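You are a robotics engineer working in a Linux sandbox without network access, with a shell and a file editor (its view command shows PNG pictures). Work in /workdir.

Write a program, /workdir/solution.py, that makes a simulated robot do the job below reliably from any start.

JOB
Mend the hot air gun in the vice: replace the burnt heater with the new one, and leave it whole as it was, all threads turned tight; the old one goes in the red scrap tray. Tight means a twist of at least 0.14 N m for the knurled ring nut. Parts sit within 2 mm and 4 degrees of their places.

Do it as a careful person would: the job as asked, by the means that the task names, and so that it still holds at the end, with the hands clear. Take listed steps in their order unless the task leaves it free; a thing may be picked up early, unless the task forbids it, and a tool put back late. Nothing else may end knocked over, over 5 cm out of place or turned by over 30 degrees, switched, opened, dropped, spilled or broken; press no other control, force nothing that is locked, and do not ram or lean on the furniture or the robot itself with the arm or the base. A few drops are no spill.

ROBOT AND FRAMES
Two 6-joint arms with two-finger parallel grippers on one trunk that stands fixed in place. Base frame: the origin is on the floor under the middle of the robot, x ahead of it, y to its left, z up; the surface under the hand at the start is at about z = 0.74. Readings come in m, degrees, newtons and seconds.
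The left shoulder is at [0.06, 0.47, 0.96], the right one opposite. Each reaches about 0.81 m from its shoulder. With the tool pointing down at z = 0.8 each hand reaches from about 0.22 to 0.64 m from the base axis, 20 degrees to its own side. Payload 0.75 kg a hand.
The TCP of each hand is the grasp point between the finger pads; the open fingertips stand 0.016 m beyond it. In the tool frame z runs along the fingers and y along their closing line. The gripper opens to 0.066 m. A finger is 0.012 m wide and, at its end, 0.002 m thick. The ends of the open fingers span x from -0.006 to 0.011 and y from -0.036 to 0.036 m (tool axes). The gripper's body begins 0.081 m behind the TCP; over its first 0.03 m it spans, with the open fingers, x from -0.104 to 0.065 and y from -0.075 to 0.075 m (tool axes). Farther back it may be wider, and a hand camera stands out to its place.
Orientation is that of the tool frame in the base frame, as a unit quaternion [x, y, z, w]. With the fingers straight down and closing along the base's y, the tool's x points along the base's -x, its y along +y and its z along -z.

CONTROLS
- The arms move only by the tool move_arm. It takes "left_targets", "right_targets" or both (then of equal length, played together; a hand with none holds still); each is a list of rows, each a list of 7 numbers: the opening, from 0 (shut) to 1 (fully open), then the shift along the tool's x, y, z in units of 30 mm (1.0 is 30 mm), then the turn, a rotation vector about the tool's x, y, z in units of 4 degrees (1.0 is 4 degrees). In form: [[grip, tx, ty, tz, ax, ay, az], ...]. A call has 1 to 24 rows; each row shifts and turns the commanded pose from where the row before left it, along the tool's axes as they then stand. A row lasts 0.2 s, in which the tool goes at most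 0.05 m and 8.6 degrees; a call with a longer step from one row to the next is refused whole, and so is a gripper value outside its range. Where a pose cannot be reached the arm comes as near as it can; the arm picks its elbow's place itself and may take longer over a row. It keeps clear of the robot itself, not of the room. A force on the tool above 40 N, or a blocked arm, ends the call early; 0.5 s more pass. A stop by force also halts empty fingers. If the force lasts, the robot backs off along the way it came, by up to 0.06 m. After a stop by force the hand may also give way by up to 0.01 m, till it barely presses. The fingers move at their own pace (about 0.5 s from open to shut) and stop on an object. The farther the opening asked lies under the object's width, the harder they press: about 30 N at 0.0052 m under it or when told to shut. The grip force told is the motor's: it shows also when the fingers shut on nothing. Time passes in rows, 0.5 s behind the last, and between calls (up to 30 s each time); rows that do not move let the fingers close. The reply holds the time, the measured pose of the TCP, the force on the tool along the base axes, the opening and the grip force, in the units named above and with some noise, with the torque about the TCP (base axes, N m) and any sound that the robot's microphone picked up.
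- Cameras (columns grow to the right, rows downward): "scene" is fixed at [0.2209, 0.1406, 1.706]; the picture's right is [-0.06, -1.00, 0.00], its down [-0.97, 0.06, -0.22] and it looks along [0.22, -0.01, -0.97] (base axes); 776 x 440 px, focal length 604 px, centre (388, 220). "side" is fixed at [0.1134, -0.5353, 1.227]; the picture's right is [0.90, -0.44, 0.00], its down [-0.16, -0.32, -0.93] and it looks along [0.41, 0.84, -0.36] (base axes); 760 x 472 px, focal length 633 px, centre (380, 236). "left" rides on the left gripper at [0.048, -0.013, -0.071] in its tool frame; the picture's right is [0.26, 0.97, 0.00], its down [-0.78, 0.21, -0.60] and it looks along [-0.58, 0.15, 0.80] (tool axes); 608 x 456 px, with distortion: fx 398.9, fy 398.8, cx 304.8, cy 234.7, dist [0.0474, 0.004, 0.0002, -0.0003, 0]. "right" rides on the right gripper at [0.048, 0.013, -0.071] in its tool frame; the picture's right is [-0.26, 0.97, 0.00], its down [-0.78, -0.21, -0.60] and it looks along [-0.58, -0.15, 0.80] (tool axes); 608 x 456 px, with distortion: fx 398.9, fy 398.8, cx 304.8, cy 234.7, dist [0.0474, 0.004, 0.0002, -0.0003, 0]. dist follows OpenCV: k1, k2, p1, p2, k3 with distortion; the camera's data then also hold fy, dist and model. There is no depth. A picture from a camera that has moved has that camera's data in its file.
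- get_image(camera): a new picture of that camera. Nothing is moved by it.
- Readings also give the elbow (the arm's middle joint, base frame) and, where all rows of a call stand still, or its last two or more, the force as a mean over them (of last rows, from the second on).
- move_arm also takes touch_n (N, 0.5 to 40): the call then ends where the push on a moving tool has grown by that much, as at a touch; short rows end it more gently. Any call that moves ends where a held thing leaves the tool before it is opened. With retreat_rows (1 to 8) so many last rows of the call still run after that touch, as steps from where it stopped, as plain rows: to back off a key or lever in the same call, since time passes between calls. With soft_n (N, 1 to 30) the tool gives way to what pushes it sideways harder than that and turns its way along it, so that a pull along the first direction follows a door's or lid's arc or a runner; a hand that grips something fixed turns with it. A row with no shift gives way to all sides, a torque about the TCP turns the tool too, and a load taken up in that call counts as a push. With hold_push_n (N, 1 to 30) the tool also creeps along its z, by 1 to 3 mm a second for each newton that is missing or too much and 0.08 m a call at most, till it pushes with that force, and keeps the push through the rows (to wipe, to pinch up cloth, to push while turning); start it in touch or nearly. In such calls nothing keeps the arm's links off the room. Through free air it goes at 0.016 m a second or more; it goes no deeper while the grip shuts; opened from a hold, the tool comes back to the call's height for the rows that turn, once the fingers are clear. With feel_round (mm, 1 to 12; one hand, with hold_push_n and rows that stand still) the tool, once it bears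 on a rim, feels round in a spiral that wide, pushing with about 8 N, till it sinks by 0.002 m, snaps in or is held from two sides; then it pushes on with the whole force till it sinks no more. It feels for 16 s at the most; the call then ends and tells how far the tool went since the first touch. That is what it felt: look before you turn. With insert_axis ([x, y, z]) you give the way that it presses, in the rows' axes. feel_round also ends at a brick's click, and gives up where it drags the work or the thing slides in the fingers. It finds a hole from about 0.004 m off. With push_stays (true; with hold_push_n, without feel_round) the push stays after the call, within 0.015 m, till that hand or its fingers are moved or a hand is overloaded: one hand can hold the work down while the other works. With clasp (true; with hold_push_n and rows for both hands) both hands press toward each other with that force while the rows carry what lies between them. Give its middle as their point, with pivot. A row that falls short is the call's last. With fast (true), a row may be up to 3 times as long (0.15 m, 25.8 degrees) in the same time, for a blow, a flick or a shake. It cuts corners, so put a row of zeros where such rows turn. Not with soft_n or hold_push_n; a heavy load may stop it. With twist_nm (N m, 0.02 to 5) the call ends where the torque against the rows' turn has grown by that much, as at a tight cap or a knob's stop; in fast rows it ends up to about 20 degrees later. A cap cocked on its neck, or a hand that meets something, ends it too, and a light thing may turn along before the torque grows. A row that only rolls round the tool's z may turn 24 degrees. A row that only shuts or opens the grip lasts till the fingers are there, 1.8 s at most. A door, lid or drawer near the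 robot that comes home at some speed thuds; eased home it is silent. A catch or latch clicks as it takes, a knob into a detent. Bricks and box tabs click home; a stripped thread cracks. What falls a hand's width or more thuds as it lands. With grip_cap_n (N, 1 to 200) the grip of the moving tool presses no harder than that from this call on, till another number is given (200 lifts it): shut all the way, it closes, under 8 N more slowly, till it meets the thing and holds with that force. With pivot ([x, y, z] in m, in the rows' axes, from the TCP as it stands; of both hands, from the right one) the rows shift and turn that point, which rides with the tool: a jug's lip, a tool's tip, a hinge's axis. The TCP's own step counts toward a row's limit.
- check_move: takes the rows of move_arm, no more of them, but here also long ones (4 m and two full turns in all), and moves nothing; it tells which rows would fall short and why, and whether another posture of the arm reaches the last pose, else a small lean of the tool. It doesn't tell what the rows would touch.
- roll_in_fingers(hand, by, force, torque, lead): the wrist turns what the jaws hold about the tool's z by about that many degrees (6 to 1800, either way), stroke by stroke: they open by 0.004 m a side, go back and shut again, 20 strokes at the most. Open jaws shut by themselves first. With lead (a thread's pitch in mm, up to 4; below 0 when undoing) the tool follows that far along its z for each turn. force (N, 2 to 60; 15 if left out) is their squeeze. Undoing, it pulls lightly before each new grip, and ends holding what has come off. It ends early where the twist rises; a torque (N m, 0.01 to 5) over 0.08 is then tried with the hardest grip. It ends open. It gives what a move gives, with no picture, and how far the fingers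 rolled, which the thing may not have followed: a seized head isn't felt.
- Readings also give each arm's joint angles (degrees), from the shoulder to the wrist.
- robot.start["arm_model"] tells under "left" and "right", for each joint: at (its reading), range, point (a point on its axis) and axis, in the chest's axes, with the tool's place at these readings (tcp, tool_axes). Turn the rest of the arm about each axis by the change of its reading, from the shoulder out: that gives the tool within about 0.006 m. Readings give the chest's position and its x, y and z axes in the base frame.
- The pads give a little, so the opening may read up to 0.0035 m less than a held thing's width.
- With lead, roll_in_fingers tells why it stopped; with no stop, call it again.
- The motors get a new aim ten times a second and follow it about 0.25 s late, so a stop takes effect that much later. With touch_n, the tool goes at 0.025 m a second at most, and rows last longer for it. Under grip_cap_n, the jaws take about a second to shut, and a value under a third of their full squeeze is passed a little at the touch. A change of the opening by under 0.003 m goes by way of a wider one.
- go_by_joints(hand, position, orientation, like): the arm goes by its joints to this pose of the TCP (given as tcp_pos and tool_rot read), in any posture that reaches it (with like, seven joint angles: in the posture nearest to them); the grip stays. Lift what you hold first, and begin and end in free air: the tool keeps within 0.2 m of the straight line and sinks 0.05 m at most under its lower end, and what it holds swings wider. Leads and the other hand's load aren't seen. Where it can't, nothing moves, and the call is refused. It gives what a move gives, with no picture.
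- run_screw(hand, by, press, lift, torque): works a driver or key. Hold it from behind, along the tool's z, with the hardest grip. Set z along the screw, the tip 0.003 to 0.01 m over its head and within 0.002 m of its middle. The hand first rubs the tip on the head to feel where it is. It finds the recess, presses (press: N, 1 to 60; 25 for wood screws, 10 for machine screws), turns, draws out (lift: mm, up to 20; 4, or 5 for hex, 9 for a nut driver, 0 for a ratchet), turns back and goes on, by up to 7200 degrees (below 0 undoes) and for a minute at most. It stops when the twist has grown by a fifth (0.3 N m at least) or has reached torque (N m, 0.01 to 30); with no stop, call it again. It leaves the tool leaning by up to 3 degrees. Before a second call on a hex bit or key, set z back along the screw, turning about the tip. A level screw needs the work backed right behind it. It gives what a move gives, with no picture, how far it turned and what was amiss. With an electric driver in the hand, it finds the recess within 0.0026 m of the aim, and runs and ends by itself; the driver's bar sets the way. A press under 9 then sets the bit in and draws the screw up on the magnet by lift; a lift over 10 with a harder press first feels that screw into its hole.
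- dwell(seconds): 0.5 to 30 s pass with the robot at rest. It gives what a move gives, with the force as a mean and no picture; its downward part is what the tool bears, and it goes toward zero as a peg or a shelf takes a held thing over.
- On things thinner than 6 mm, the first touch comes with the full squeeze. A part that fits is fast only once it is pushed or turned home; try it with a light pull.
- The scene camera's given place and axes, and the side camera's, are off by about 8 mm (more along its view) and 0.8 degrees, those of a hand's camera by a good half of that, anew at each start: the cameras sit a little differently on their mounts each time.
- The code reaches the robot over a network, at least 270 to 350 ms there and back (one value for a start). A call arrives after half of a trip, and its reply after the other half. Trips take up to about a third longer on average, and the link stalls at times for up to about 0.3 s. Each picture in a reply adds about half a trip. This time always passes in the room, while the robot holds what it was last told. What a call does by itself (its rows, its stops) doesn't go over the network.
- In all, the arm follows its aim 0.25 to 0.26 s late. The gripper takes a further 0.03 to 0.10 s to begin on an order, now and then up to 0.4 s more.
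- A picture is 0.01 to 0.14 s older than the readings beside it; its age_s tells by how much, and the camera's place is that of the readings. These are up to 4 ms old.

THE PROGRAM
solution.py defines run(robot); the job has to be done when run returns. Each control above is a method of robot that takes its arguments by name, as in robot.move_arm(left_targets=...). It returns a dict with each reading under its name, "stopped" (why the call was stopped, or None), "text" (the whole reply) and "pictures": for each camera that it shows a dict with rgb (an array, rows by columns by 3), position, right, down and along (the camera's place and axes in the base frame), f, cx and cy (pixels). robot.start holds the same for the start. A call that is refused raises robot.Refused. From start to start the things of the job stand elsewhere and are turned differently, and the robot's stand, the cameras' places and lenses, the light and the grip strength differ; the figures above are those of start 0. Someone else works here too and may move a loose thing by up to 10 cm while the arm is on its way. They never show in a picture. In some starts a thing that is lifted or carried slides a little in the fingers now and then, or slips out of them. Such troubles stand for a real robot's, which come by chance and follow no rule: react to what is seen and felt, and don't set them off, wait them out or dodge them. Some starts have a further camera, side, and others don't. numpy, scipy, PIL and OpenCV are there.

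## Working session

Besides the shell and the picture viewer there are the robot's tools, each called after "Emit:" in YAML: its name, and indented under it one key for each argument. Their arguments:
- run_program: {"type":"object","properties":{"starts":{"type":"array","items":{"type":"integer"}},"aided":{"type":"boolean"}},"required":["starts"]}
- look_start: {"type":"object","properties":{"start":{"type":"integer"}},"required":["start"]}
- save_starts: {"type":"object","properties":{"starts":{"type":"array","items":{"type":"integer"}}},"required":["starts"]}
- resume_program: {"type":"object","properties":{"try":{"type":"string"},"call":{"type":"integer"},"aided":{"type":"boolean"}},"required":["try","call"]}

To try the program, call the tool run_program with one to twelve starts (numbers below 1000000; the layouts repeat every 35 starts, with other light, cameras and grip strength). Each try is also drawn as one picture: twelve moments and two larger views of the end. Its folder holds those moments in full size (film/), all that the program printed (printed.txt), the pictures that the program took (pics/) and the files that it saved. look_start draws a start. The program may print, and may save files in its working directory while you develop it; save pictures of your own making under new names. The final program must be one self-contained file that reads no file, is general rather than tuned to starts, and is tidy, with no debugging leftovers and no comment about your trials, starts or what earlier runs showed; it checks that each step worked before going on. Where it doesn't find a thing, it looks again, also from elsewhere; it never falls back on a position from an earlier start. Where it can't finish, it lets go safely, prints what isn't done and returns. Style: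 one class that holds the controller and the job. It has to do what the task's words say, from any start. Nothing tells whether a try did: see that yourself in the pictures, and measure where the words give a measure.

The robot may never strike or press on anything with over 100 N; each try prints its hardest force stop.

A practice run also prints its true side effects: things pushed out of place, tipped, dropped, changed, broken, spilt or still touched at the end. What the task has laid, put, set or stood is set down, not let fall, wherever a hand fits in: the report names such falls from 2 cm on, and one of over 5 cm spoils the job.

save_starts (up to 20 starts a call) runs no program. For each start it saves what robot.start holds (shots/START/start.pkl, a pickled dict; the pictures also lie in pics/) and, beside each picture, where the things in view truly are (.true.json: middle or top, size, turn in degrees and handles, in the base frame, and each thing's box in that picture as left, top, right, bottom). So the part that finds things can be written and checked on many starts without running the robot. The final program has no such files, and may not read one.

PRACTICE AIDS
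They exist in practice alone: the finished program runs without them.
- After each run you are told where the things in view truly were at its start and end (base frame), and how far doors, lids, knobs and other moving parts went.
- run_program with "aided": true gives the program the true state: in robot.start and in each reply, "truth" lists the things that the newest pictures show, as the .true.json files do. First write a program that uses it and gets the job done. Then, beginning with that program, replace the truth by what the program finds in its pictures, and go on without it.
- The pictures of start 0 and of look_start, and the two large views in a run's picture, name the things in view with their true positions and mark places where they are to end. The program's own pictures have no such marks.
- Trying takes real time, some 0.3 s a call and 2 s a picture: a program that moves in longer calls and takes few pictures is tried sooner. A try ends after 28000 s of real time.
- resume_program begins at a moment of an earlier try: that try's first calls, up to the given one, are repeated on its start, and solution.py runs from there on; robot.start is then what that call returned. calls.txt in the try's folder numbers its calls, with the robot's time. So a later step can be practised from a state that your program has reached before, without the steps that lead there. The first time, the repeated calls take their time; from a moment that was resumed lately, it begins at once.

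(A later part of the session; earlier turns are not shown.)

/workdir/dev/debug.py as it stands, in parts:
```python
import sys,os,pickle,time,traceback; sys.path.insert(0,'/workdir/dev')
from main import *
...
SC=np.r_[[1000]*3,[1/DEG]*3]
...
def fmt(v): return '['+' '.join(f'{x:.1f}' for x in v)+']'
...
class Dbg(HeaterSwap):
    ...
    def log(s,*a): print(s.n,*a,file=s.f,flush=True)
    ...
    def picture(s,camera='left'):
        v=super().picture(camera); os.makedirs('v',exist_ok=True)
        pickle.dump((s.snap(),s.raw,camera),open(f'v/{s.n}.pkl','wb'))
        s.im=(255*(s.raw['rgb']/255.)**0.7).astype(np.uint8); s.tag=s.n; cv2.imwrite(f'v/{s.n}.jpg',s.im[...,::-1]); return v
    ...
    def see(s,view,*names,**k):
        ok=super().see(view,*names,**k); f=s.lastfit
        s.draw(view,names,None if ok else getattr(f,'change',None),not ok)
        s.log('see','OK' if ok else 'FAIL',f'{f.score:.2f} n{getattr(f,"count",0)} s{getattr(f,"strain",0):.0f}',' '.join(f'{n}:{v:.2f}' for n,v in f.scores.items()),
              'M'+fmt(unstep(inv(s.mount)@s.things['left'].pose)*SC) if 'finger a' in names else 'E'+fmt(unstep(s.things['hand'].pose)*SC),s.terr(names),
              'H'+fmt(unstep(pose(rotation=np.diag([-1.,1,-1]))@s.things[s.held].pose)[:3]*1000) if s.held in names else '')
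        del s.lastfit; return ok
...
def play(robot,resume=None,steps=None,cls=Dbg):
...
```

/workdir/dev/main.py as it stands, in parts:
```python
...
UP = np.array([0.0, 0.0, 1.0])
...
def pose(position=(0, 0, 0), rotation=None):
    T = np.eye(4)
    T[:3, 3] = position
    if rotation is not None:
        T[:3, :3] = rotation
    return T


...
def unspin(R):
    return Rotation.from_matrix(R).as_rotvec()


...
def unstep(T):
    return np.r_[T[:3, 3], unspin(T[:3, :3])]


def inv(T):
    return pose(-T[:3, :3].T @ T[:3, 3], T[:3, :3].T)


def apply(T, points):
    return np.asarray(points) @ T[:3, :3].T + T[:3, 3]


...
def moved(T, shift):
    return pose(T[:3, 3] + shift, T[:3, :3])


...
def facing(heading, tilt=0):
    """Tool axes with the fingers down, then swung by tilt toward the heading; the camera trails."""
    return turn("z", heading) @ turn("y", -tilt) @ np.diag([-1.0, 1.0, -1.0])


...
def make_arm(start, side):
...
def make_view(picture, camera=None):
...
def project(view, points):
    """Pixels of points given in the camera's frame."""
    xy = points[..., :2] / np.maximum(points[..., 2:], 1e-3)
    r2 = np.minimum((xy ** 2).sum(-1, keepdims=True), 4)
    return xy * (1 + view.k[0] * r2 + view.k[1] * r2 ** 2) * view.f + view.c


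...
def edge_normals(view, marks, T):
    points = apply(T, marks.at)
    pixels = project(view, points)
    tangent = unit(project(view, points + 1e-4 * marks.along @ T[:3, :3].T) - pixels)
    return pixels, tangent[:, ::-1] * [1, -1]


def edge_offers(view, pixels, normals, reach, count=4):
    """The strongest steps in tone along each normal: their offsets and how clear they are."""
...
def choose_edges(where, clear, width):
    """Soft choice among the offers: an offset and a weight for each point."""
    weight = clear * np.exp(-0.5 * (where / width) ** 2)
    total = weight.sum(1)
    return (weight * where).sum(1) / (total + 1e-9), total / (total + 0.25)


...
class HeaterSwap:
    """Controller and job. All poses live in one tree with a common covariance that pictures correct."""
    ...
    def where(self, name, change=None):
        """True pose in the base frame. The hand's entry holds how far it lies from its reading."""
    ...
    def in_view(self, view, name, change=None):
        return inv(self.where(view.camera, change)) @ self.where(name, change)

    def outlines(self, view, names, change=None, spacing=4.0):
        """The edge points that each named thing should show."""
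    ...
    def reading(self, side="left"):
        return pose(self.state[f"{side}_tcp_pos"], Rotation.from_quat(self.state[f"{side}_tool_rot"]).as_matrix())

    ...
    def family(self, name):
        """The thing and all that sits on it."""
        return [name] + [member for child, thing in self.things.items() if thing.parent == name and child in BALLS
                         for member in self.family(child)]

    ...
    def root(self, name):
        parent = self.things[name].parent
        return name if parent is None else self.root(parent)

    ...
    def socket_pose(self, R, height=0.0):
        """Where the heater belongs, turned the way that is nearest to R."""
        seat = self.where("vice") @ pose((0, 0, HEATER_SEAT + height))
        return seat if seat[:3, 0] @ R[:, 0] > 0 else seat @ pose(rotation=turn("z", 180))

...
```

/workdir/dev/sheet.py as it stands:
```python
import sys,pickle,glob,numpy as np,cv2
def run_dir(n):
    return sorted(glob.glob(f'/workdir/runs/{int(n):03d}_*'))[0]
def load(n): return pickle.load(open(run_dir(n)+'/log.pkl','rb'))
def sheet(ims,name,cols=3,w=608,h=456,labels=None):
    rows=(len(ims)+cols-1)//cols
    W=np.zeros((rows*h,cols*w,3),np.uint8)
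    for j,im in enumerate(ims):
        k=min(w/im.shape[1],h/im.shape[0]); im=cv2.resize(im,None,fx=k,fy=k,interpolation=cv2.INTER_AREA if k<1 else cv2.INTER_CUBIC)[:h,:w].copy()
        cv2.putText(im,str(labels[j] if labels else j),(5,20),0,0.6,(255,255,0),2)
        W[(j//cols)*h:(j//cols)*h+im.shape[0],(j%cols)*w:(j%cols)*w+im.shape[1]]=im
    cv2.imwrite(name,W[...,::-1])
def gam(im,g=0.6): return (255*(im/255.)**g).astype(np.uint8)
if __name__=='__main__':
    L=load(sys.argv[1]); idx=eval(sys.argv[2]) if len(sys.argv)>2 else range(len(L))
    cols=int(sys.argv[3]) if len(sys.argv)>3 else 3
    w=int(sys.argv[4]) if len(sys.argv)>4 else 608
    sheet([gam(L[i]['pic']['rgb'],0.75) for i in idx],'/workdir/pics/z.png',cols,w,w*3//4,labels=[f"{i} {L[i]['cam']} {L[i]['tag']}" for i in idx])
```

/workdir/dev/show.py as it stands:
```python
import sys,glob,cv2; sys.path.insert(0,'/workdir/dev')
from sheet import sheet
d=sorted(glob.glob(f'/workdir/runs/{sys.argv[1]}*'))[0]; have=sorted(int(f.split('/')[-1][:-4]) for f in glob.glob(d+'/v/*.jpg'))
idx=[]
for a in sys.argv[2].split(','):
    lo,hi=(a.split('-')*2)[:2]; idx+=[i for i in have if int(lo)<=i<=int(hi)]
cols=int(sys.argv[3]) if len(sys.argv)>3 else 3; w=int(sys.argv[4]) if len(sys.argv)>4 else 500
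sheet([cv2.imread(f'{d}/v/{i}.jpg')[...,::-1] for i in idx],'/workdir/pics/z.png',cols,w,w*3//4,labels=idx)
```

Emit:
run_program:
  starts: [0]
  aided: true

```text
start 0: the program ran to its end; ended at 421 s after 158 calls; force stops 0; side effects: hg heater is still touched; picture: runs/019_start0/film.png
truly, at the start (base frame, m): steel heater tube middle [0.455, 0.105, 0.891], turned -90.0 degrees; new heater middle [0.421, -0.043, 0.782], turned -74.0 degrees; knurled ring nut middle [0.455, 0.105, 0.85], turned -90.0 degrees; scrap top [0.465, 0.275, 0.744], turned -87.0 degrees; earpiece middle [0.373, -0.163, 0.754], turned -95.0 degrees; heater stand middle [0.421, -0.043, 0.753], turned -74.0 degrees; red scrap tray middle [0.465, 0.275, 0.754], turned -87.0 degrees; wide camera middle [0.433, -0.163, 0.755], turned -98.0 degrees; main camera middle [0.373, -0.225, 0.755], turned -84.0 degrees; main board middle [0.433, -0.221, 0.754], turned -87.0 degrees; front camera middle [0.373, -0.283, 0.754], turned -86.0 degrees; small parts board middle [0.445, -0.225, 0.746], turned -90.0 degrees; main board cover middle [0.505, -0.195, 0.752], turned -93.0 degrees; copper shield can middle [0.433, -0.283, 0.752], turned -94.0 degrees; vibration motor middle [0.505, -0.275, 0.754], turned -90.0 degrees
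truly, at the end (base frame, m): steel heater tube middle [0.343, 0.236, 0.783], turned -90.0 degrees; new heater middle [0.454, 0.106, 0.881], turned -91.0 degrees; knurled ring nut middle [0.342, 0.235, 0.747], turned 57.0 degrees; scrap top [0.468, 0.273, 0.744], turned -87.0 degrees; heater stand middle [0.421, -0.042, 0.753], turned -74.0 degrees; red scrap tray middle [0.468, 0.273, 0.754], turned -87.0 degrees; hot air gun leaflet middle [0.703, 0.036, 0.873], turned -101.0 degrees; wide camera middle [0.433, -0.163, 0.755], turned -98.0 degrees; earpiece middle [0.373, -0.163, 0.754], turned -95.0 degrees; front camera middle [0.373, -0.283, 0.754], turned -86.0 degrees; main camera middle [0.373, -0.225, 0.755], turned -84.0 degrees; main board cover middle [0.505, -0.195, 0.752], turned -93.0 degrees; copper shield can middle [0.433, -0.283, 0.752], turned -94.0 degrees; main board middle [0.433, -0.221, 0.754], turned -87.0 degrees; small parts board middle [0.445, -0.225, 0.746], turned -90.0 degrees; empty phone frame middle [0.465, -0.45, 0.754], turned -90.0 degrees
```

```bash
cd /workdir; cut -c1-230 runs/019_start0/log.txt
```

```text
0 ===== survey t 0.0
3 search vice True [465.3 93.8 740.0] 
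3 search stand True [433.2 -54.9 740.0] 
3 search tray True [476.1 264.0 740.0] tray[11.1 -11.0 -0.0]y0 t0.0/0
4   go [365.7 130.0 976.0] h-43 t0 err [0.4 -0.4 -0.8] 0.5 8s F [-1.4 1.0 0.4] 
6 see OK 0.73 n105 s1 finger a:0.68 finger b:0.76 M[3.1 0.9 0.2 0.1 0.1 0.3]  
8 see OK 0.79 n142 s0 finger a:0.79 finger b:0.80 M[2.9 1.1 -0.1 0.1 0.2 0.2]  
10 see OK 0.80 n160 s1 finger a:0.80 finger b:0.80 M[2.7 0.9 0.4 0.1 0.3 0.2]  
10 see OK 0.67 n517 s7 vice:0.76 tube:0.36 nut:0.63 E[3.8 -2.5 0.7 3.1 -3.2 0.4] tube[-1.2 -3.4 -0.0] t0.3/0 nut[-0.9 -2.9 -0.2] t0.0/0 
10 see OK 0.60 n127 s6 tray:0.64 E[5.9 -1.1 0.7 3.1 -3.2 0.3] tray[0.0 0.1 -0.0]y0 t0.0/0 
11   go [413.5 115.3 893.2] h-43 t0 err [1.3 -0.1 -0.8] 0.4 3s F [-2.9 1.8 0.2] 
12 see OK 0.75 n726 s9 vice:0.78 tube:0.78 nut:0.69 E[2.7 -3.0 -1.5 3.8 -3.1 0.3] tube[0.6 -1.4 -0.1] t0.3/0 nut[0.8 -1.2 -0.4] t0.0/0 
12 ===== undo_nut t 23.8
14   go [419.1 137.7 894.9] h-43 t0 err [0.2 0.9 0.8] 0.4 2s F [-4.3 4.1 0.8] 
15 see OK 0.77 n681 s3 vice:0.79 tube:0.79 nut:0.67 E[1.9 -2.8 -1.8 3.8 -2.8 -0.1] tube[0.4 -2.2 -0.0] t0.2/0 nut[0.5 -2.0 -0.5] t0.1/0 
16   go [455.5 102.9 872.8] h-43 t0 err [0.0 0.9 -1.6] 0.4 4s F [-7.5 6.7 -1.0] 
17 see OK 0.75 n767 s2 vice:0.77 tube:0.80 nut:0.64 E[2.0 -3.9 -1.7 3.9 -2.9 0.3] tube[0.4 -2.1 0.0] t0.2/0 nut[0.6 -2.0 -0.8] t0.1/0 
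28   go [455.6 103.0 864.5] h-43 t0 err [0.1 0.4 -1.4] 0.6 41s F [2.0 -1.5 0.9] 
29 see OK 0.75 n788 s1 vice:0.77 tube:0.79 nut:0.65 E[2.0 -3.7 -1.6 3.9 -2.8 0.3] tube[0.5 -1.9 0.1] t0.2/0 nut[0.9 -1.9 -1.1] t0.1/0 
33   go [455.9 103.1 864.2] h-203 t0 err [1.1 1.0 -0.3] 0.4 6s F [-1.0 2.5 0.7] 
34   grip 0.0349 22.8
43   go [455.9 103.1 865.6] h-203 t0 err [-0.1 0.6 -1.3] 0.5 21s F [-2.9 1.8 -2.5] 
44   grip 0.0349 22.3
51   go [455.9 103.1 866.9] h-203 t0 err [0.8 0.9 0.9] 0.4 13s F [-4.1 4.0 1.1] 
52   grip 0.0349 22.9
59   go [455.9 103.1 868.2] h-203 t0 err [0.6 0.9 -0.0] 0.5 13s F [-3.2 4.1 1.0] 
60   grip 0.0342 23.5
66   go [455.9 103.1 869.6] h-203 t0 err [0.4 1.4 0.2] 0.5 10s F [-3.1 2.9 0.6] 
67   grip 0.0352 22.6
72 ===== park_tube t 196.8
74   go [457.0 101.7 948.1] h-43 t0 err [0.2 1.0 2.4] 0.5 2s F [-5.4 5.3 -1.0] 
75 see OK 0.72 n535 s3 vice:0.77 tube:0.64 nut:0.66 E[2.5 -3.9 -1.1 4.2 -2.9 1.4] tube[0.5 -1.9 0.0] t0.1/0 nut[0.5 -2.0 0.5] t0.4/0 
76   go [457.0 101.7 898.0] h-43 t0 err [0.8 2.3 -1.5] 0.6 4s F [-7.7 7.0 -0.7] 
77 see OK 0.74 n715 s3 vice:0.76 tube:0.77 nut:0.66 E[2.0 -3.6 -1.5 4.1 -2.9 0.7] tube[0.6 -1.8 -0.0] t0.2/0 nut[0.6 -2.0 0.0] t0.6/0 
81   go [457.1 101.8 898.0] h-43 t0 err [0.5 0.6 -0.2] 0.5 14s F [-0.5 -0.1 1.7] 
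82   grip 0.0205 30.8
83   go [457.4 102.2 972.8] h-43 t0 err [-0.4 1.1 -0.6] 0.7 5s F [-11.2 9.4 -4.3] 
84 see OK 0.67 n298 s2 tube:0.76 nut:0.54 E[2.0 -3.6 -1.7 4.1 -2.9 0.7] tube[-0.3 -1.8 -0.5] t0.6/0 nut[-0.5 -0.8 4.4] t0.3/0 H[-1.6 -0.5 -50.9]
85   go [345.7 231.4 972.4] h-40 t1 err [0.2 2.6 -0.0] 0.6 4s F [-3.3 2.6 -2.7] 
86   go [345.7 231.4 820.9] h-40 t1 err [-0.0 2.2 0.8] 0.5 3s F [-0.6 0.7 -0.7] 
87 see OK 0.67 n298 s1 tube:0.74 nut:0.59 E[2.0 -3.5 -1.7 4.1 -2.9 0.7] tube[1.3 -3.0 -1.2] t0.1/1 nut[1.3 -1.3 3.7] t1.0/1 H[-1.5 -0.4 -50.9]
88   go [345.7 231.4 789.0] h-40 t0 err [0.4 1.6 1.2] 0.5 4s F [-3.7 0.2 0.4] 
90 see OK 0.70 n339 s2 tube:0.78 nut:0.60 E[2.2 -2.9 -0.8 3.0 -1.7 1.0] tube[1.9 -1.9 -0.0] t0.1/0 nut[2.8 -1.2 0.3] t0.2/0 
91   go [346.4 234.4 861.3] h-40 t1 err [1.8 2.1 1.5] 0.5 3s F [-2.5 1.7 0.0] 
91 ===== scrap_old t 240.2
93   go [348.2 236.3 943.0] h-40 t1 err [0.4 2.4 2.0] 0.4 2s F [-2.3 1.3 0.4] 
94   go [457.0 102.3 943.0] h-43 t0 err [-0.8 1.5 -0.0] 0.5 3s F [-10.5 9.0 -3.0] 
95 see OK 0.74 n637 s2 vice:0.75 old:0.73 E[2.9 -3.2 -1.7 3.9 -2.8 1.3] old[-0.2 -0.9 0.8]y0 t0.1/0 
96   go [456.2 102.7 892.8] h-43 t0 err [0.3 2.7 -2.1] 0.7 3s F [-7.1 7.1 -1.5] 
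97 see OK 0.70 n802 s5 vice:0.73 old:0.66 E[2.1 -3.2 -1.5 3.9 -2.7 0.6] old[-0.1 -0.9 0.2]y1 t0.2/0 
103   go [456.4 102.7 892.2] h-43 t0 err [0.2 0.8 -0.5] 0.5 22s F [-0.3 0.8 1.8] 
104   grip 0.016 29.7
105   !! None ['heard: pop']
105   go [455.8 102.6 921.8] h-43 t0 err [-0.4 1.5 0.8] 0.5 3s F [-0.6 1.3 1.2] 
106 see OK 0.69 n233 s1 old:0.70 E[2.2 -3.2 -1.5 3.9 -2.7 0.6] old[-0.3 -1.9 -0.4]y0 t0.2/0 H[-0.4 -0.3 -54.0]
107   go [462.4 286.3 922.7] h-86 t50 err [0.5 0.7 0.5] 0.2 6s F [1.9 0.8 0.1] 
108   go [462.4 286.3 832.2] h-86 t50 err [-0.9 0.2 -0.2] 0.4 2s F [-5.4 0.6 0.9] 
109 see OK 0.47 n194 s17 tray:0.51 E[-4.8 -9.7 4.3 1.6 0.2 -4.7] tray[-0.2 0.2 -0.1]y0 t0.0/0 
109 see OK 0.65 n230 s0 old:0.67 E[-4.8 -9.8 4.3 1.6 0.2 -4.7] old[9.4 -2.5 12.5]y24 t52.2/51 H[-0.3 -0.2 -54.2]
110   go [462.4 286.5 782.3] h-86 t50 err [1.5 -0.2 3.2] 0.4 4s F [-3.0 0.5 3.7] 
113   go [463.9 286.3 845.4] h-86 t50 err [-0.3 -0.1 2.2] 0.6 3s F [-3.3 0.1 1.0] 
114 ===== take_new t 293.1
116   go [463.8 286.3 907.5] h-87 t50 err [0.2 0.8 2.8] 0.4 2s F [-2.3 1.1 0.9] 
117   go [367.0 -12.7 907.5] h-55 t0 err [-0.1 2.3 -3.2] 1.0 5s F [-6.4 10.4 -1.6] 
118   go [367.0 -12.7 887.5] h-55 t0 err [-1.3 2.5 -3.2] 0.8 2s F [-5.1 7.0 -0.5] 
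119 see OK 0.66 n542 s15 stand:0.68 new:0.73 E[3.8 -4.7 0.8 3.0 -3.4 0.2] stand[0.7 -1.8 0.0]y0 t0.0/0 new[0.9 -2.0 -0.3]y0 t0.1/0 
121   go [417.8 -39.2 852.2] h-55 t10 err [-0.5 3.0 -7.0] 0.9 2s F [6.7 -8.6 0.7] 
122 see OK 0.72 n618 s4 stand:0.71 new:0.75 E[1.0 -4.9 -1.0 3.1 -2.9 0.4] stand[0.4 -1.2 0.0]y0 t0.0/0 new[0.5 -1.3 -0.3]y0 t0.1/0 
123   go [422.4 -45.7 803.0] h-55 t10 err [-1.8 2.9 -8.0] 1.1 3s F [6.4 -8.7 0.7] 
124 see OK 0.77 n780 s2 stand:0.80 new:0.74 E[0.4 -5.0 -1.2 3.2 -2.7 0.3] stand[0.5 -1.2 0.0]y0 t0.0/0 new[0.6 -1.3 -0.1]y0 t0.0/0 
129   go [422.5 -45.6 803.2] h-55 t10 err [0.5 0.8 -0.0] 0.6 18s F [-2.3 4.3 2.5] 
130   grip 0.016 30.0
131   go [422.6 -45.2 832.9] h-55 t10 err [0.3 1.2 -0.7] 0.7 3s F [-1.9 0.6 2.0] 
132 see OK 0.65 n242 s0 new:0.67 E[0.4 -5.0 -1.2 3.2 -2.7 0.3] new[0.4 -1.7 0.2]y-1 t0.9/0 H[-10.6 -0.4 -53.3]
132 ===== hover_new t 334.3
133   go [454.7 103.1 933.4] h-72 t11 err [-0.8 2.5 0.1] 0.4 4s F [-5.1 3.6 0.0] 
134 see OK 0.65 n244 s1 new:0.66 E[0.4 -5.0 -1.2 3.2 -2.7 0.3] new[-0.3 -2.8 1.1]y1 t0.3/1 H[-10.6 -0.4 -53.4]
134 see OK 0.73 n379 s1 vice:0.74 E[0.8 -3.1 -3.4 3.7 -2.2 -0.5]  
145   go [454.7 103.1 911.5] h-73 t10 err [-0.1 0.1 -1.1] 0.4 42s F [-1.0 1.3 -0.6] 
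146 see OK 0.65 n245 s0 new:0.66 E[0.8 -3.1 -3.4 3.7 -2.2 -0.5] new[0.4 -0.1 -1.3]y1 t0.4/0 H[-10.6 -0.4 -53.4]
146 see OK 0.71 n416 s2 vice:0.72 E[0.5 -3.8 -3.3 3.7 -2.2 -0.7]  
157   go [454.9 103.0 904.5] h-73 t10 err [-0.2 0.3 -2.2] 0.5 41s F [-0.1 0.3 -0.9] 
158 see OK 0.65 n245 s0 new:0.67 E[0.5 -3.8 -3.3 3.7 -2.2 -0.7] new[0.3 -0.8 -0.2]y0 t0.4/1 H[-10.5 -0.4 -53.4]
158 see OK 0.72 n418 s1 vice:0.73 E[0.2 -4.1 -3.4 3.7 -2.1 -0.8]  
158 ===== end t 420.7
```

View /workdir/runs/019_start0/film.png

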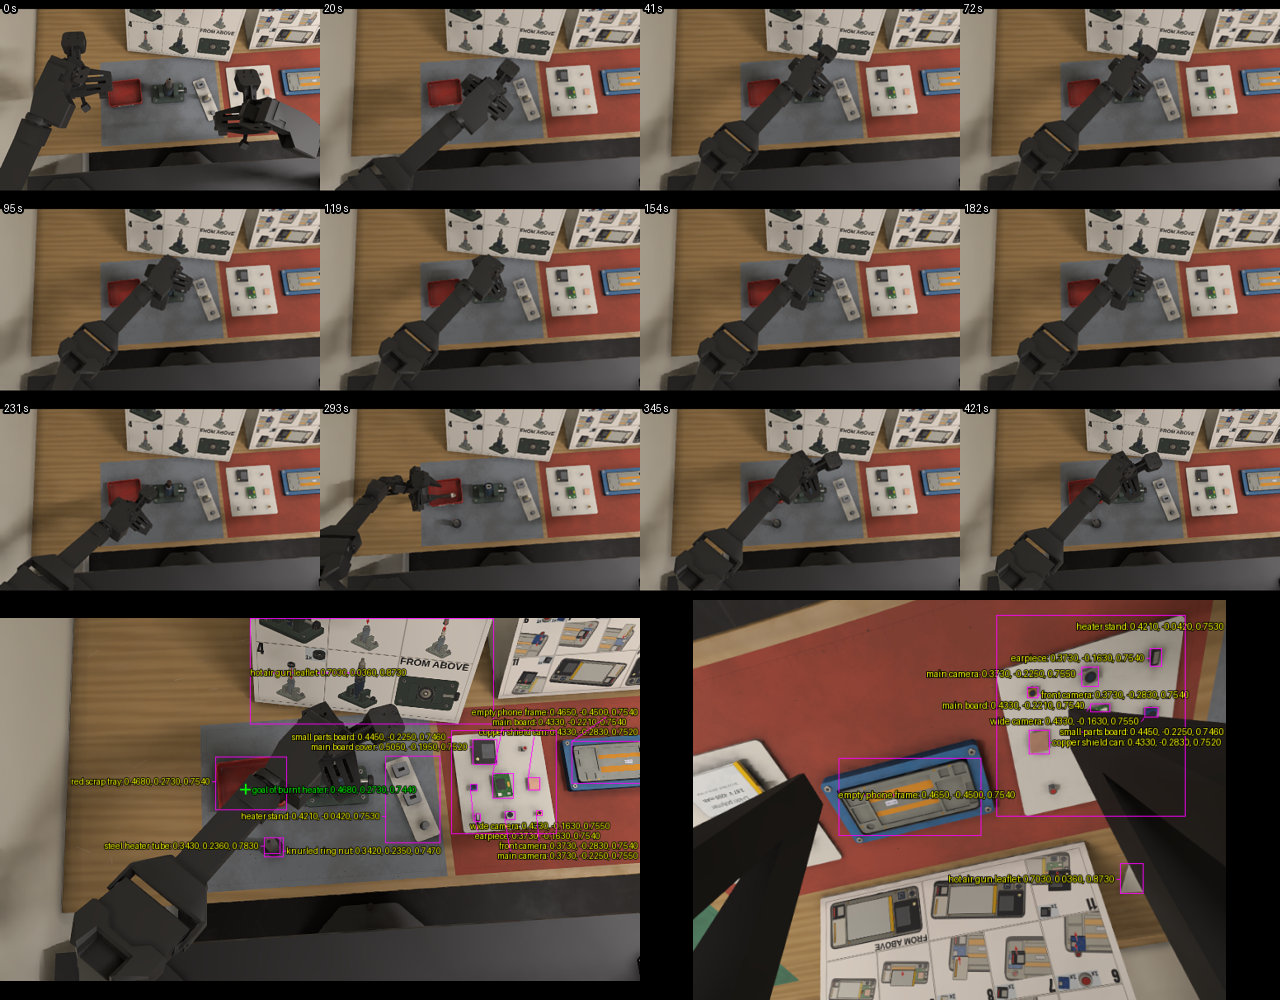

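```bash
cd /workdir; python3 dev/show.py 019 "10,29,84,90,97,109,111,114,124,134,146,158" 3 520
```

```text
(no output)
```

View /workdir/pics/z.png

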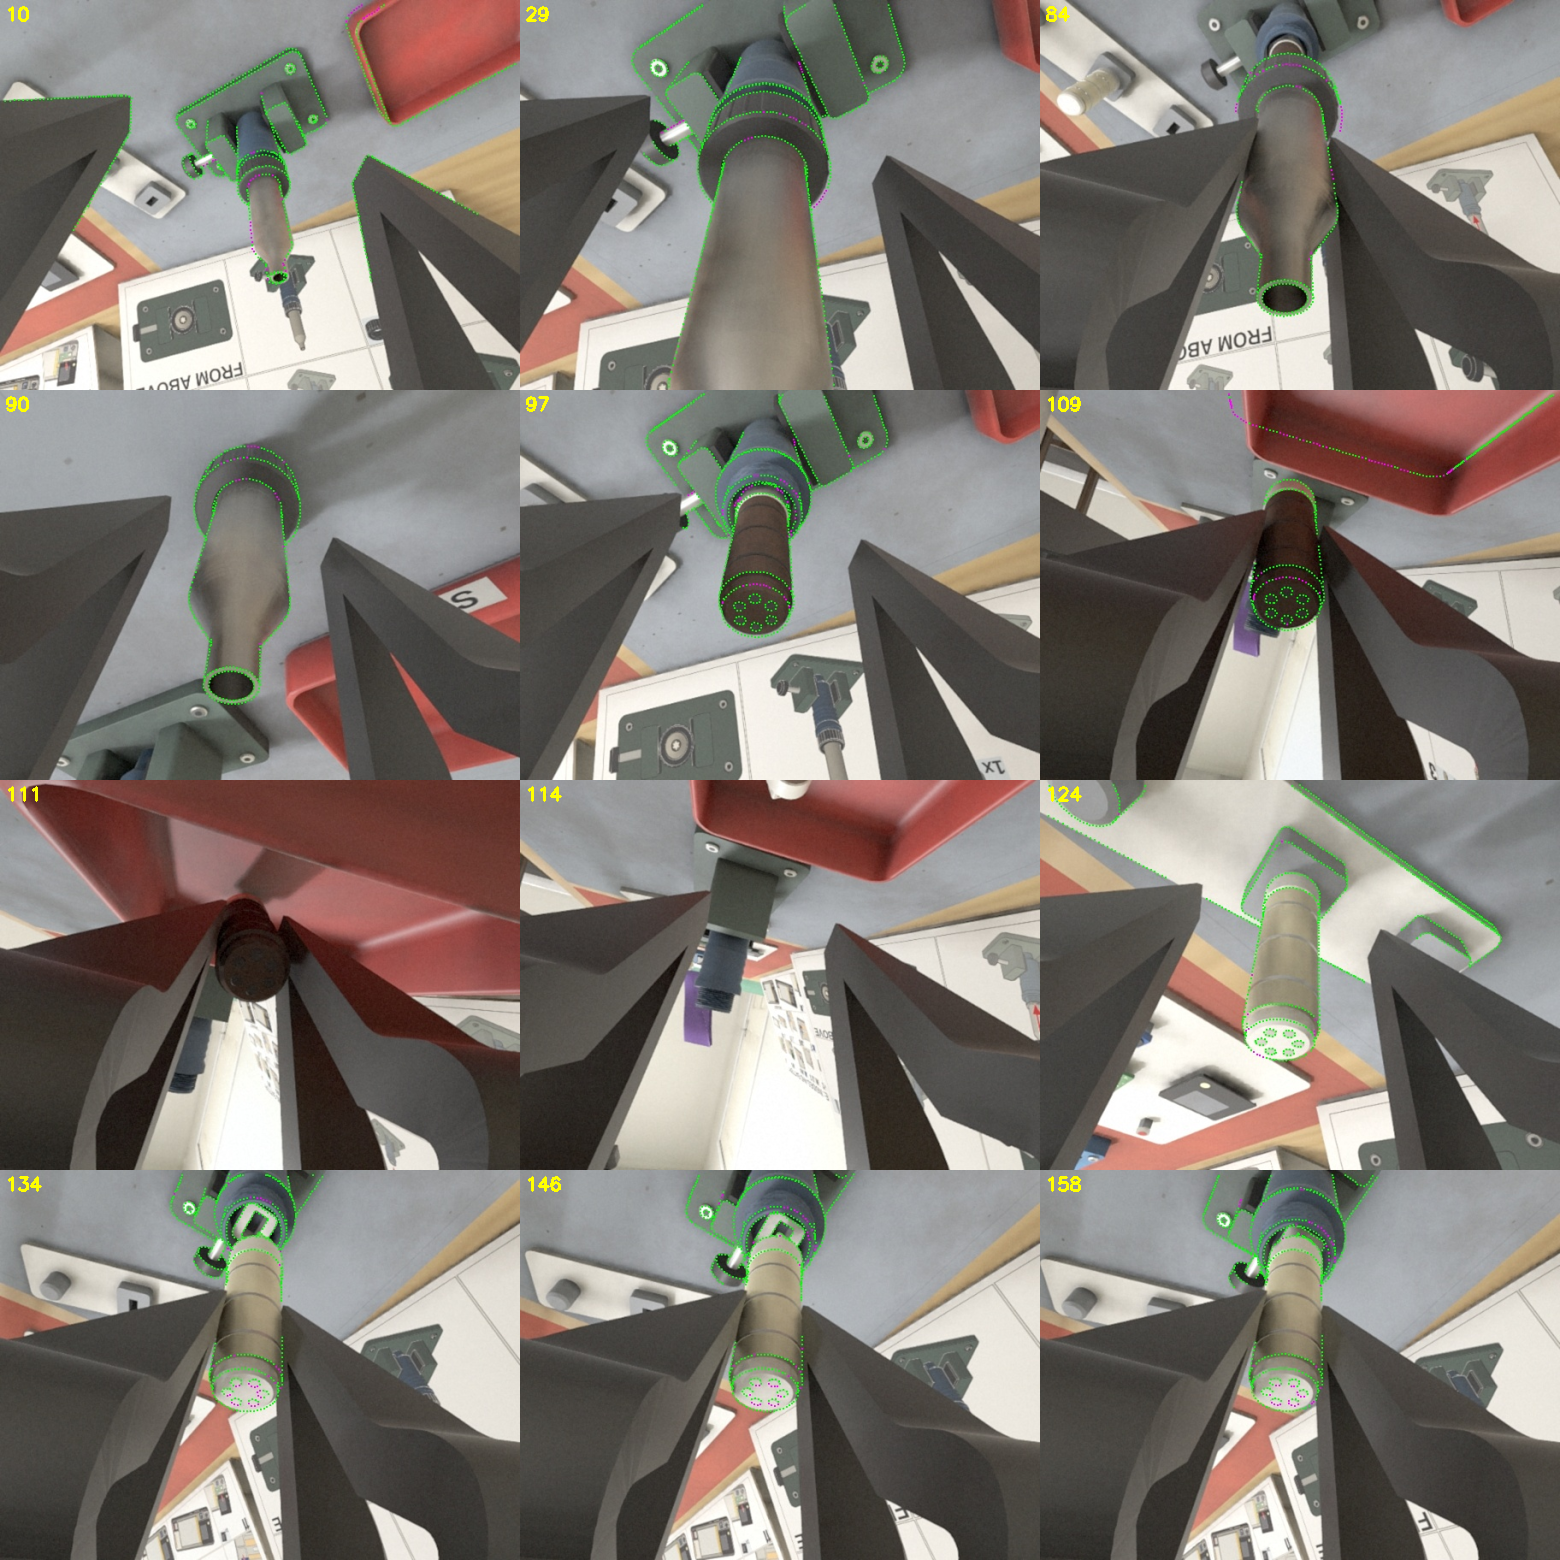

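```bash
cd /workdir; cat > dev/off.py <<'E'
# offline helpers
import sys,glob,pickle; sys.path.insert(0,'/workdir/dev')
from debug import *
from sheet import sheet
def state(run,n):
    d=sorted(glob.glob(f'/workdir/runs/{run}*'))[0]
    snap,raw,cam=pickle.load(open(f'{d}/v/{n}.pkl','rb'))
    J=HeaterSwap.__new__(HeaterSwap); J.__dict__.update(snap); J.raw=raw
    return J,make_view(raw,cam)
def zoom(J,view,names,box=None,k=3,change=None,g=0.7,dots=True):
    x0,y0,x1,y1=box or (0,0,*view.size)
    im=(255*(J.raw['rgb'][y0:y1,x0:x1]/255.)**g).astype(np.uint8); im=cv2.resize(im,None,fx=k,fy=k,interpolation=cv2.INTER_CUBIC)
    if dots:
      for n,m in J.outlines(view,names,change,spacing=5).items():
        px,nn=edge_normals(view,m,J.in_view(view,n,change)); d,w=choose_edges(*edge_offers(view,px,nn,3),1.2)
        for p,ww in zip((px-[x0,y0]+.5)*k-.5,w): cv2.circle(im,tuple(np.round(p).astype(int)),1,(0,255,0) if ww>.4 else (255,0,255),-1)
    return im
def show(ims,cols=None):
    h=max(i.shape[0] for i in ims); w=max(i.shape[1] for i in ims); sheet(ims,'/workdir/pics/z.png',cols or len(ims),w,h)
E
cat > /tmp/a.py <<'E'
import sys; sys.path.insert(0,'/workdir/dev')
from off import *
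ims=[]
for n in (134,158):
    J,v=state('019',n); J.see(v,'new'); J.see(v,'vice')
    ims+= [zoom(J,v,['new','vice'],(230,0,360,300),3,dots=d) for d in (0,1)]
show(ims)
E
python3 /tmp/a.py
```

```text
(no output)
```

View /workdir/pics/z.png

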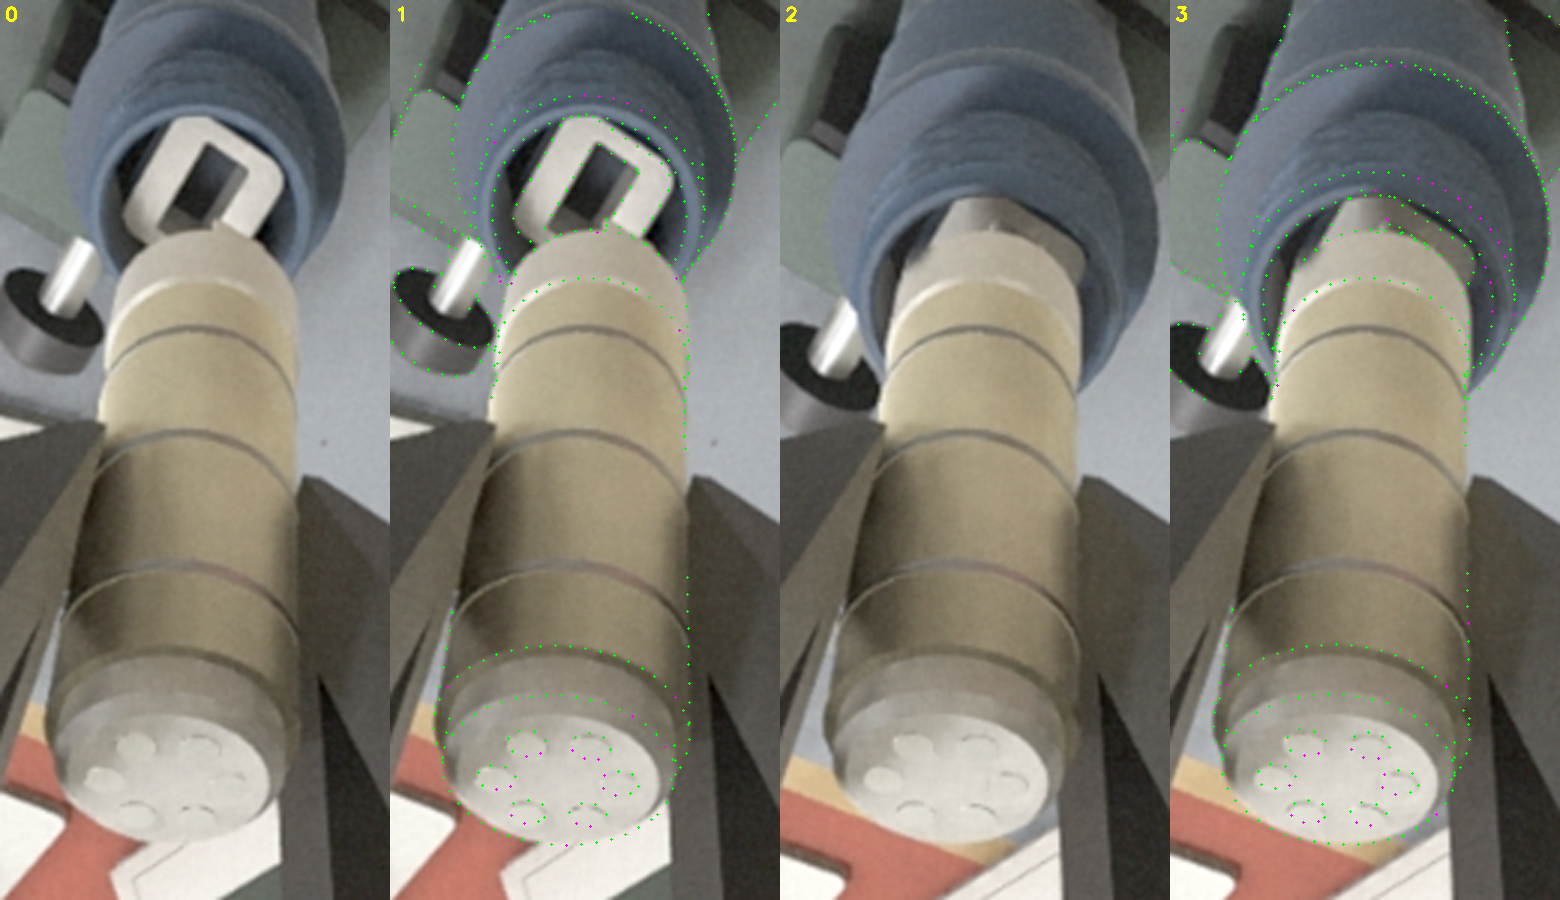

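```bash
cd /workdir; cat > solution.py <<'E'
import sys; sys.path.insert(0,'/workdir/dev')
from debug import *
def rel(J):
    v=J.picture(); J.see(v,'new'); J.see(v,'vice')
    J.log('   REL',fmt(unstep(inv(J.socket_pose(J.where('new')[:3,:3]))@J.where('new'))*SC))
def exp(J):
    rel(J)
    r0=J.reading()
    for k in range(7):
        A=J.aims['left']
        J.play([moved(A,-UP*0.0005*i) for i in (1,2,3,4,5,5,5)])
        J.log('down',fmt((J.aims['left'][:3,3]-r0[:3,3])*1000),fmt((J.reading()[:3,3]-r0[:3,3])*1000),fmt(J.state['left_wrist_force']))
        rel(J)
def run(robot): play(robot,('019_start0','end'),[exp])
E
```

```text
(no output)
```

Emit:
resume_program:
  try: "019_start0"
  call: 158
  aided: true

```text
start 0: the program ran to its end; ended at 442 s after 15 calls; force stops 0; side effects: hg heater is still touched; picture: runs/020_start0/film.png
truly, at the start (base frame, m): steel heater tube middle [0.455, 0.105, 0.891], turned -90.0 degrees; new heater middle [0.421, -0.043, 0.782], turned -74.0 degrees; knurled ring nut middle [0.455, 0.105, 0.85], turned -90.0 degrees; scrap top [0.465, 0.275, 0.744], turned -87.0 degrees; earpiece middle [0.373, -0.163, 0.754], turned -95.0 degrees; heater stand middle [0.421, -0.043, 0.753], turned -74.0 degrees; red scrap tray middle [0.465, 0.275, 0.754], turned -87.0 degrees; wide camera middle [0.433, -0.163, 0.755], turned -98.0 degrees; main camera middle [0.373, -0.225, 0.755], turned -84.0 degrees; main board middle [0.433, -0.221, 0.754], turned -87.0 degrees; front camera middle [0.373, -0.283, 0.754], turned -86.0 degrees; small parts board middle [0.445, -0.225, 0.746], turned -90.0 degrees; main board cover middle [0.505, -0.195, 0.752], turned -93.0 degrees; copper shield can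 middle [0.433, -0.283, 0.752], turned -94.0 degrees; vibration motor middle [0.505, -0.275, 0.754], turned -90.0 degrees
truly, at the end (base frame, m): steel heater tube middle [0.343, 0.236, 0.783], turned -90.0 degrees; new heater middle [0.455, 0.105, 0.872], turned -90.0 degrees; knurled ring nut middle [0.342, 0.235, 0.747], turned 57.0 degrees; scrap top [0.468, 0.273, 0.744], turned -87.0 degrees; heater stand middle [0.421, -0.042, 0.753], turned -74.0 degrees; red scrap tray middle [0.468, 0.273, 0.754], turned -87.0 degrees; hot air gun leaflet middle [0.703, 0.036, 0.873], turned -101.0 degrees; wide camera middle [0.433, -0.163, 0.755], turned -98.0 degrees; earpiece middle [0.373, -0.163, 0.754], turned -95.0 degrees; front camera middle [0.373, -0.283, 0.754], turned -86.0 degrees; main board cover middle [0.505, -0.195, 0.752], turned -93.0 degrees; main camera middle [0.373, -0.225, 0.755], turned -84.0 degrees; copper shield can middle [0.433, -0.283, 0.752], turned -94.0 degrees; main board middle [0.433, -0.221, 0.754], turned -87.0 degrees; small parts board middle [0.445, -0.225, 0.746], turned -90.0 degrees; empty phone frame middle [0.465, -0.45, 0.754], turned -90.0 degrees
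```

```bash
cd /workdir; grep -v " see " runs/020*/log.txt | cut -c1-200; grep " see " runs/020*/log.txt | tail -2
```

```text
159    REL [-1.0 1.5 8.8 0.4 0.0 -0.2]
160 down [0.5 -1.6 3.3] [-0.4 0.0 -0.2] [1.7 -1.6 1.4]
161    REL [-1.0 1.5 8.5 0.4 -0.0 -0.1]
162 down [0.5 -1.6 0.8] [0.3 -0.5 -0.5] [1.7 -0.9 2.7]
163    REL [-0.0 0.8 8.1 0.3 -0.2 -0.0]
164 down [0.5 -1.6 -1.7] [0.7 -0.6 -2.1] [2.3 -1.5 2.4]
165    REL [0.1 0.6 6.8 0.2 -0.3 0.1]
166 down [0.5 -1.6 -4.2] [0.9 -0.6 -3.3] [1.7 -0.8 1.8]
167    REL [0.2 0.5 5.4 0.1 -0.4 0.2]
168 down [0.5 -1.6 -6.7] [0.9 -0.9 -4.2] [1.5 -0.8 4.4]
169    REL [0.3 -0.1 4.7 -0.0 -0.5 0.2]
170 down [0.5 -1.6 -9.2] [0.8 -1.1 -5.4] [0.3 0.7 3.9]
171    REL [0.3 -0.4 3.4 -0.1 -0.6 0.3]
172 down [0.5 -1.6 -11.7] [0.6 -1.0 -9.4] [-0.4 -0.4 2.3]
173    REL [-0.1 -0.1 -0.4 0.0 -0.5 0.4]
173 ===== end t 441.1
173 see OK 0.64 n239 s0 new:0.65 E[0.1 -4.2 -3.4 3.7 -2.1 -0.9] new[-0.5 -1.3 -0.4]y-0 t0.6/1 H[-10.5 -0.3 -53.3]
173 see OK 0.70 n425 s0 vice:0.71 E[0.1 -4.3 -3.3 3.8 -2.1 -0.8]  
```

```bash
cd /workdir; ls -l --time-style=full-iso runs/019_start0/ | awk '{print $7,$9}' | cut -c1-8,19- | sort; ls -l --time-style=full-iso runs/019_start0/v/*.pkl | awk '{print substr($7,1,8),$9}' | sort | sed 's/runs.*v.//' | tr '\n' ' '; ls -l --time-style=full-iso runs/020_start0/ | awk '{print $7,$9}' | cut -c1-8,19- | sort; nproc; ps aux --sort=-%cpu | head -5 | cut -c1-200
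```

```text
 
00:00:00 calls.txt
00:00:00 film.png
17:46:20 printed.txt
17:46:20 solution.py
17:46:21 ck_survey.pkl
17:46:44 ck_undo_nut.pkl
17:49:04 ck_park_tube.pkl
17:50:00 ck_scrap_old.pkl
17:51:03 ck_take_new.pkl
17:51:47 ck_hover_new.pkl
17:53:42 ck_end.pkl
17:53:42 log.txt
17:53:42 pics
17:53:42 v
17:54:16 film
17:46:26 3.pkl 17:46:36 6.pkl 17:46:38 8.pkl 17:46:40 10.pkl 17:46:43 12.pkl 17:46:47 15.pkl 17:46:50 17.pkl 17:47:16 29.pkl 17:49:08 75.pkl 17:49:11 77.pkl 17:49:36 84.pkl 17:49:49 87.pkl 17:49:58 90.pkl 17:50:08 95.pkl 17:50:12 97.pkl 17:50:40 106.pkl 17:50:53 109.pkl 17:50:59 111.pkl 17:51:03 114.pkl 17:51:14 119.pkl 17:51:19 122.pkl 17:51:23 124.pkl 17:51:47 132.pkl 17:51:53 134.pkl 17:52:46 146.pkl 17:53:42 158.pkl  
00:00:00 calls.txt
00:00:00 film.png
17:55:38 solution.py
17:55:39 printed.txt
18:02:56 ck_end.pkl
18:02:56 log.txt
18:02:56 pics
18:02:56 v
18:03:19 film
2
USER       PID %CPU %MEM    VSZ   RSS TTY      STAT START   TIME COMMAND
root         1  0.2  0.3  64880 12992 ?        S<Ll 15:21   0:25 /process_api --firecracker-init --addr 0.0.0.0:2024 --max-ws-buffer-size 32768 --block-local-connections --log-vsock-port 5002 --contro
root      1904  0.1  0.0      0     0 ?        I    16:18   0:11 [kdamond.0]
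root      2687  0.0  0.0      0     0 ?        I    17:34   0:00 [kworker/0:1-mm_percpu_wq]
```

```bash
cd /workdir; cat > /tmp/a.py <<'E'
import sys; sys.path.insert(0,'/workdir/dev')
from off import *
np.set_printoptions(precision=2)
for k in (0,1,2,3):
    s=pickle.load(open(f'shots/{k}/start.pkl','rb')); a=make_arm(s,'left')
    R=pose(s['left_tcp_pos'],Rotation.from_quat(s['left_tool_rot']).as_matrix())
    print(a.tool[:3,3]*1000,R[:3,3]*1000,unspin(a.tool[:3,:3]@facing(0).T)/DEG,unspin(R[:3,:3]@facing(0).T)/DEG,s['arm_model']['left']['at'],s['left_joint angles'])
E
python3 /tmp/a.py; sed -n '17,30p' runs/019_start0/calls.txt | cut -c1-250
```

```text
[ 382.8  326.1 1083.4] [ 382.8  326.  1083.3] [ 0.29  0.54 -0.08] [ 0.34  0.46 -0.11] [24.07, -0.55, 0.0, 86.23, -0.02, 94.97, 23.94] [24.1, -0.5, 0.0, 86.2, 0.0, 95.0, 23.9]
[ 368.9  279.6 1054. ] [ 368.8  279.7 1054.3] [ 0.34  0.52 -0.11] [ 0.34  0.46 -0.11] [31.67, 1.05, 0.0, 89.87, 0.0, 89.74, 31.52] [31.7, 1.0, 0.0, 89.9, 0.0, 89.7, 31.5]
[ 357.48  403.73 1074.7 ] [ 357.4  403.6 1074.9] [ 0.21  0.44 -0.1 ] [ 0.23  0.34 -0.11] [12.64, -10.0, 0.0, 98.32, -0.1, 92.2, 12.5] [12.6, -10.0, 0.0, 98.3, -0.1, 92.2, 12.5]
[ 299.04  191.14 1101.  ] [ 298.8  191.  1101. ] [ 0.5   0.35 -0.09] [ 0.46  0.34 -0.11] [49.46, 2.49, 0.01, 79.15, -0.03, 99.0, 49.32] [49.5, 2.5, 0.0, 79.1, 0.0, 99.0, 49.3]
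17 31.1 s get_image
18 33.5 s move_arm
19 37.4 s move_arm
20 41.2 s move_arm
21 45.0 s move_arm
22 48.9 s move_arm
23 52.7 s move_arm
24 56.5 s move_arm
25 60.4 s move_arm
26 64.2 s move_arm
27 68.0 s move_arm
28 71.8 s move_arm
29 72.2 s get_image
30 73.5 s move_arm
```

```bash
cd /workdir; cat > /tmp/a.py <<'E'
import sys; sys.path.insert(0,'/workdir/dev')
from off import *
# ring heights on the heater: sample darkness along the surface facing the camera
for run,n,name in (('019',134,'new'),('019',124,'new'),('019',97,'old')):
    J,v=state(run,n); J.see(v,name) if n==134 else J.see(v,*J.family(J.root(name)))
    T=J.in_view(v,name); eye=inv(T)[:3,3]; a=np.arctan2(eye[1],eye[0])
    zs=np.arange(8,66,0.1); prof=0
    for da in np.linspace(-.6,.6,9):
        P=np.c_[np.full(len(zs),8.6*np.cos(a+da)),np.full(len(zs),8.6*np.sin(a+da)),zs]*MM
        px=project(v,apply(T,P)).astype(np.float32); prof=prof+cv2.remap(J.raw['rgb'].astype(np.float32).mean(2),px[None],None,cv2.INTER_LINEAR)[0]/9
    d=prof-cv2.GaussianBlur(prof[None],(0,0),15)[0]
    print([(round(zs[i],1),round(float(d[i]),1)) for i in range(8,len(zs)-8) if abs(d[i])==abs(d[i-8:i+8]).max() and abs(d[i])>2])
ims=[]
J,v=state('019',109); ims.append(zoom(J,v,[],(150,0,608,200),2,g=0.9))
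J,v=state('019',10); ims.append(zoom(J,v,[],(380,0,608,160),3,g=0.9))
J,v=state('019',90); ims.append(zoom(J,v,[],(300,200,608,456),2,g=0.9))
J,v=state('019',3); ims.append(zoom(J,v,[],(240,150,380,260),5,g=0.9))
show(ims,2)
E
python3 /tmp/a.py; grep -h -A12 '"red scrap tray"' shots/0/pics/000_scene.true.json | tr -d ' \n' | cut -c1-300
```

```text
[(np.float64(15.0), -3.8), (np.float64(16.6), 14.8), (np.float64(18.2), -7.4), (np.float64(25.1), -26.5), (np.float64(26.5), 8.4), (np.float64(40.1), -21.3), (np.float64(53.4), 2.1), (np.float64(55.1), -8.8), (np.float64(63.3), -18.8)]
[(np.float64(14.5), -10.3), (np.float64(16.1), 32.2), (np.float64(17.6), -13.1), (np.float64(24.6), -9.1), (np.float64(54.7), 5.4), (np.float64(56.7), -2.2), (np.float64(62.5), -4.8), (np.float64(63.7), 2.0)]
[(np.float64(9.5), -3.4), (np.float64(11.1), -3.4), (np.float64(15.2), -15.2), (np.float64(17.4), 54.4), (np.float64(19.6), -30.8), (np.float64(26.1), -5.2), (np.float64(39.3), 2.6), (np.float64(40.9), -7.5), (np.float64(54.2), 2.4), (np.float64(55.7), -7.1), (np.float64(57.0), 2.3), (np.float64(62.3), 4.4), (np.float64(63.5), -7.8)]
{"time_s":0.0,"things":[{"name":"steelheatertube","centre":[0.455,0.105,0.891],"size":[0.027,0.027,0.086],"yaw":-90.0,"tilt":0,"foot_top_z":[0.848,0.934],"box":[402,167,419,194]},{"name":"newheater","centre":[0.421,-0.043,0.782],"size":[0.018,0.018,0.066],"yaw":-74.0,"tilt":0,"foot_top_z":[0.748,0.8
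```

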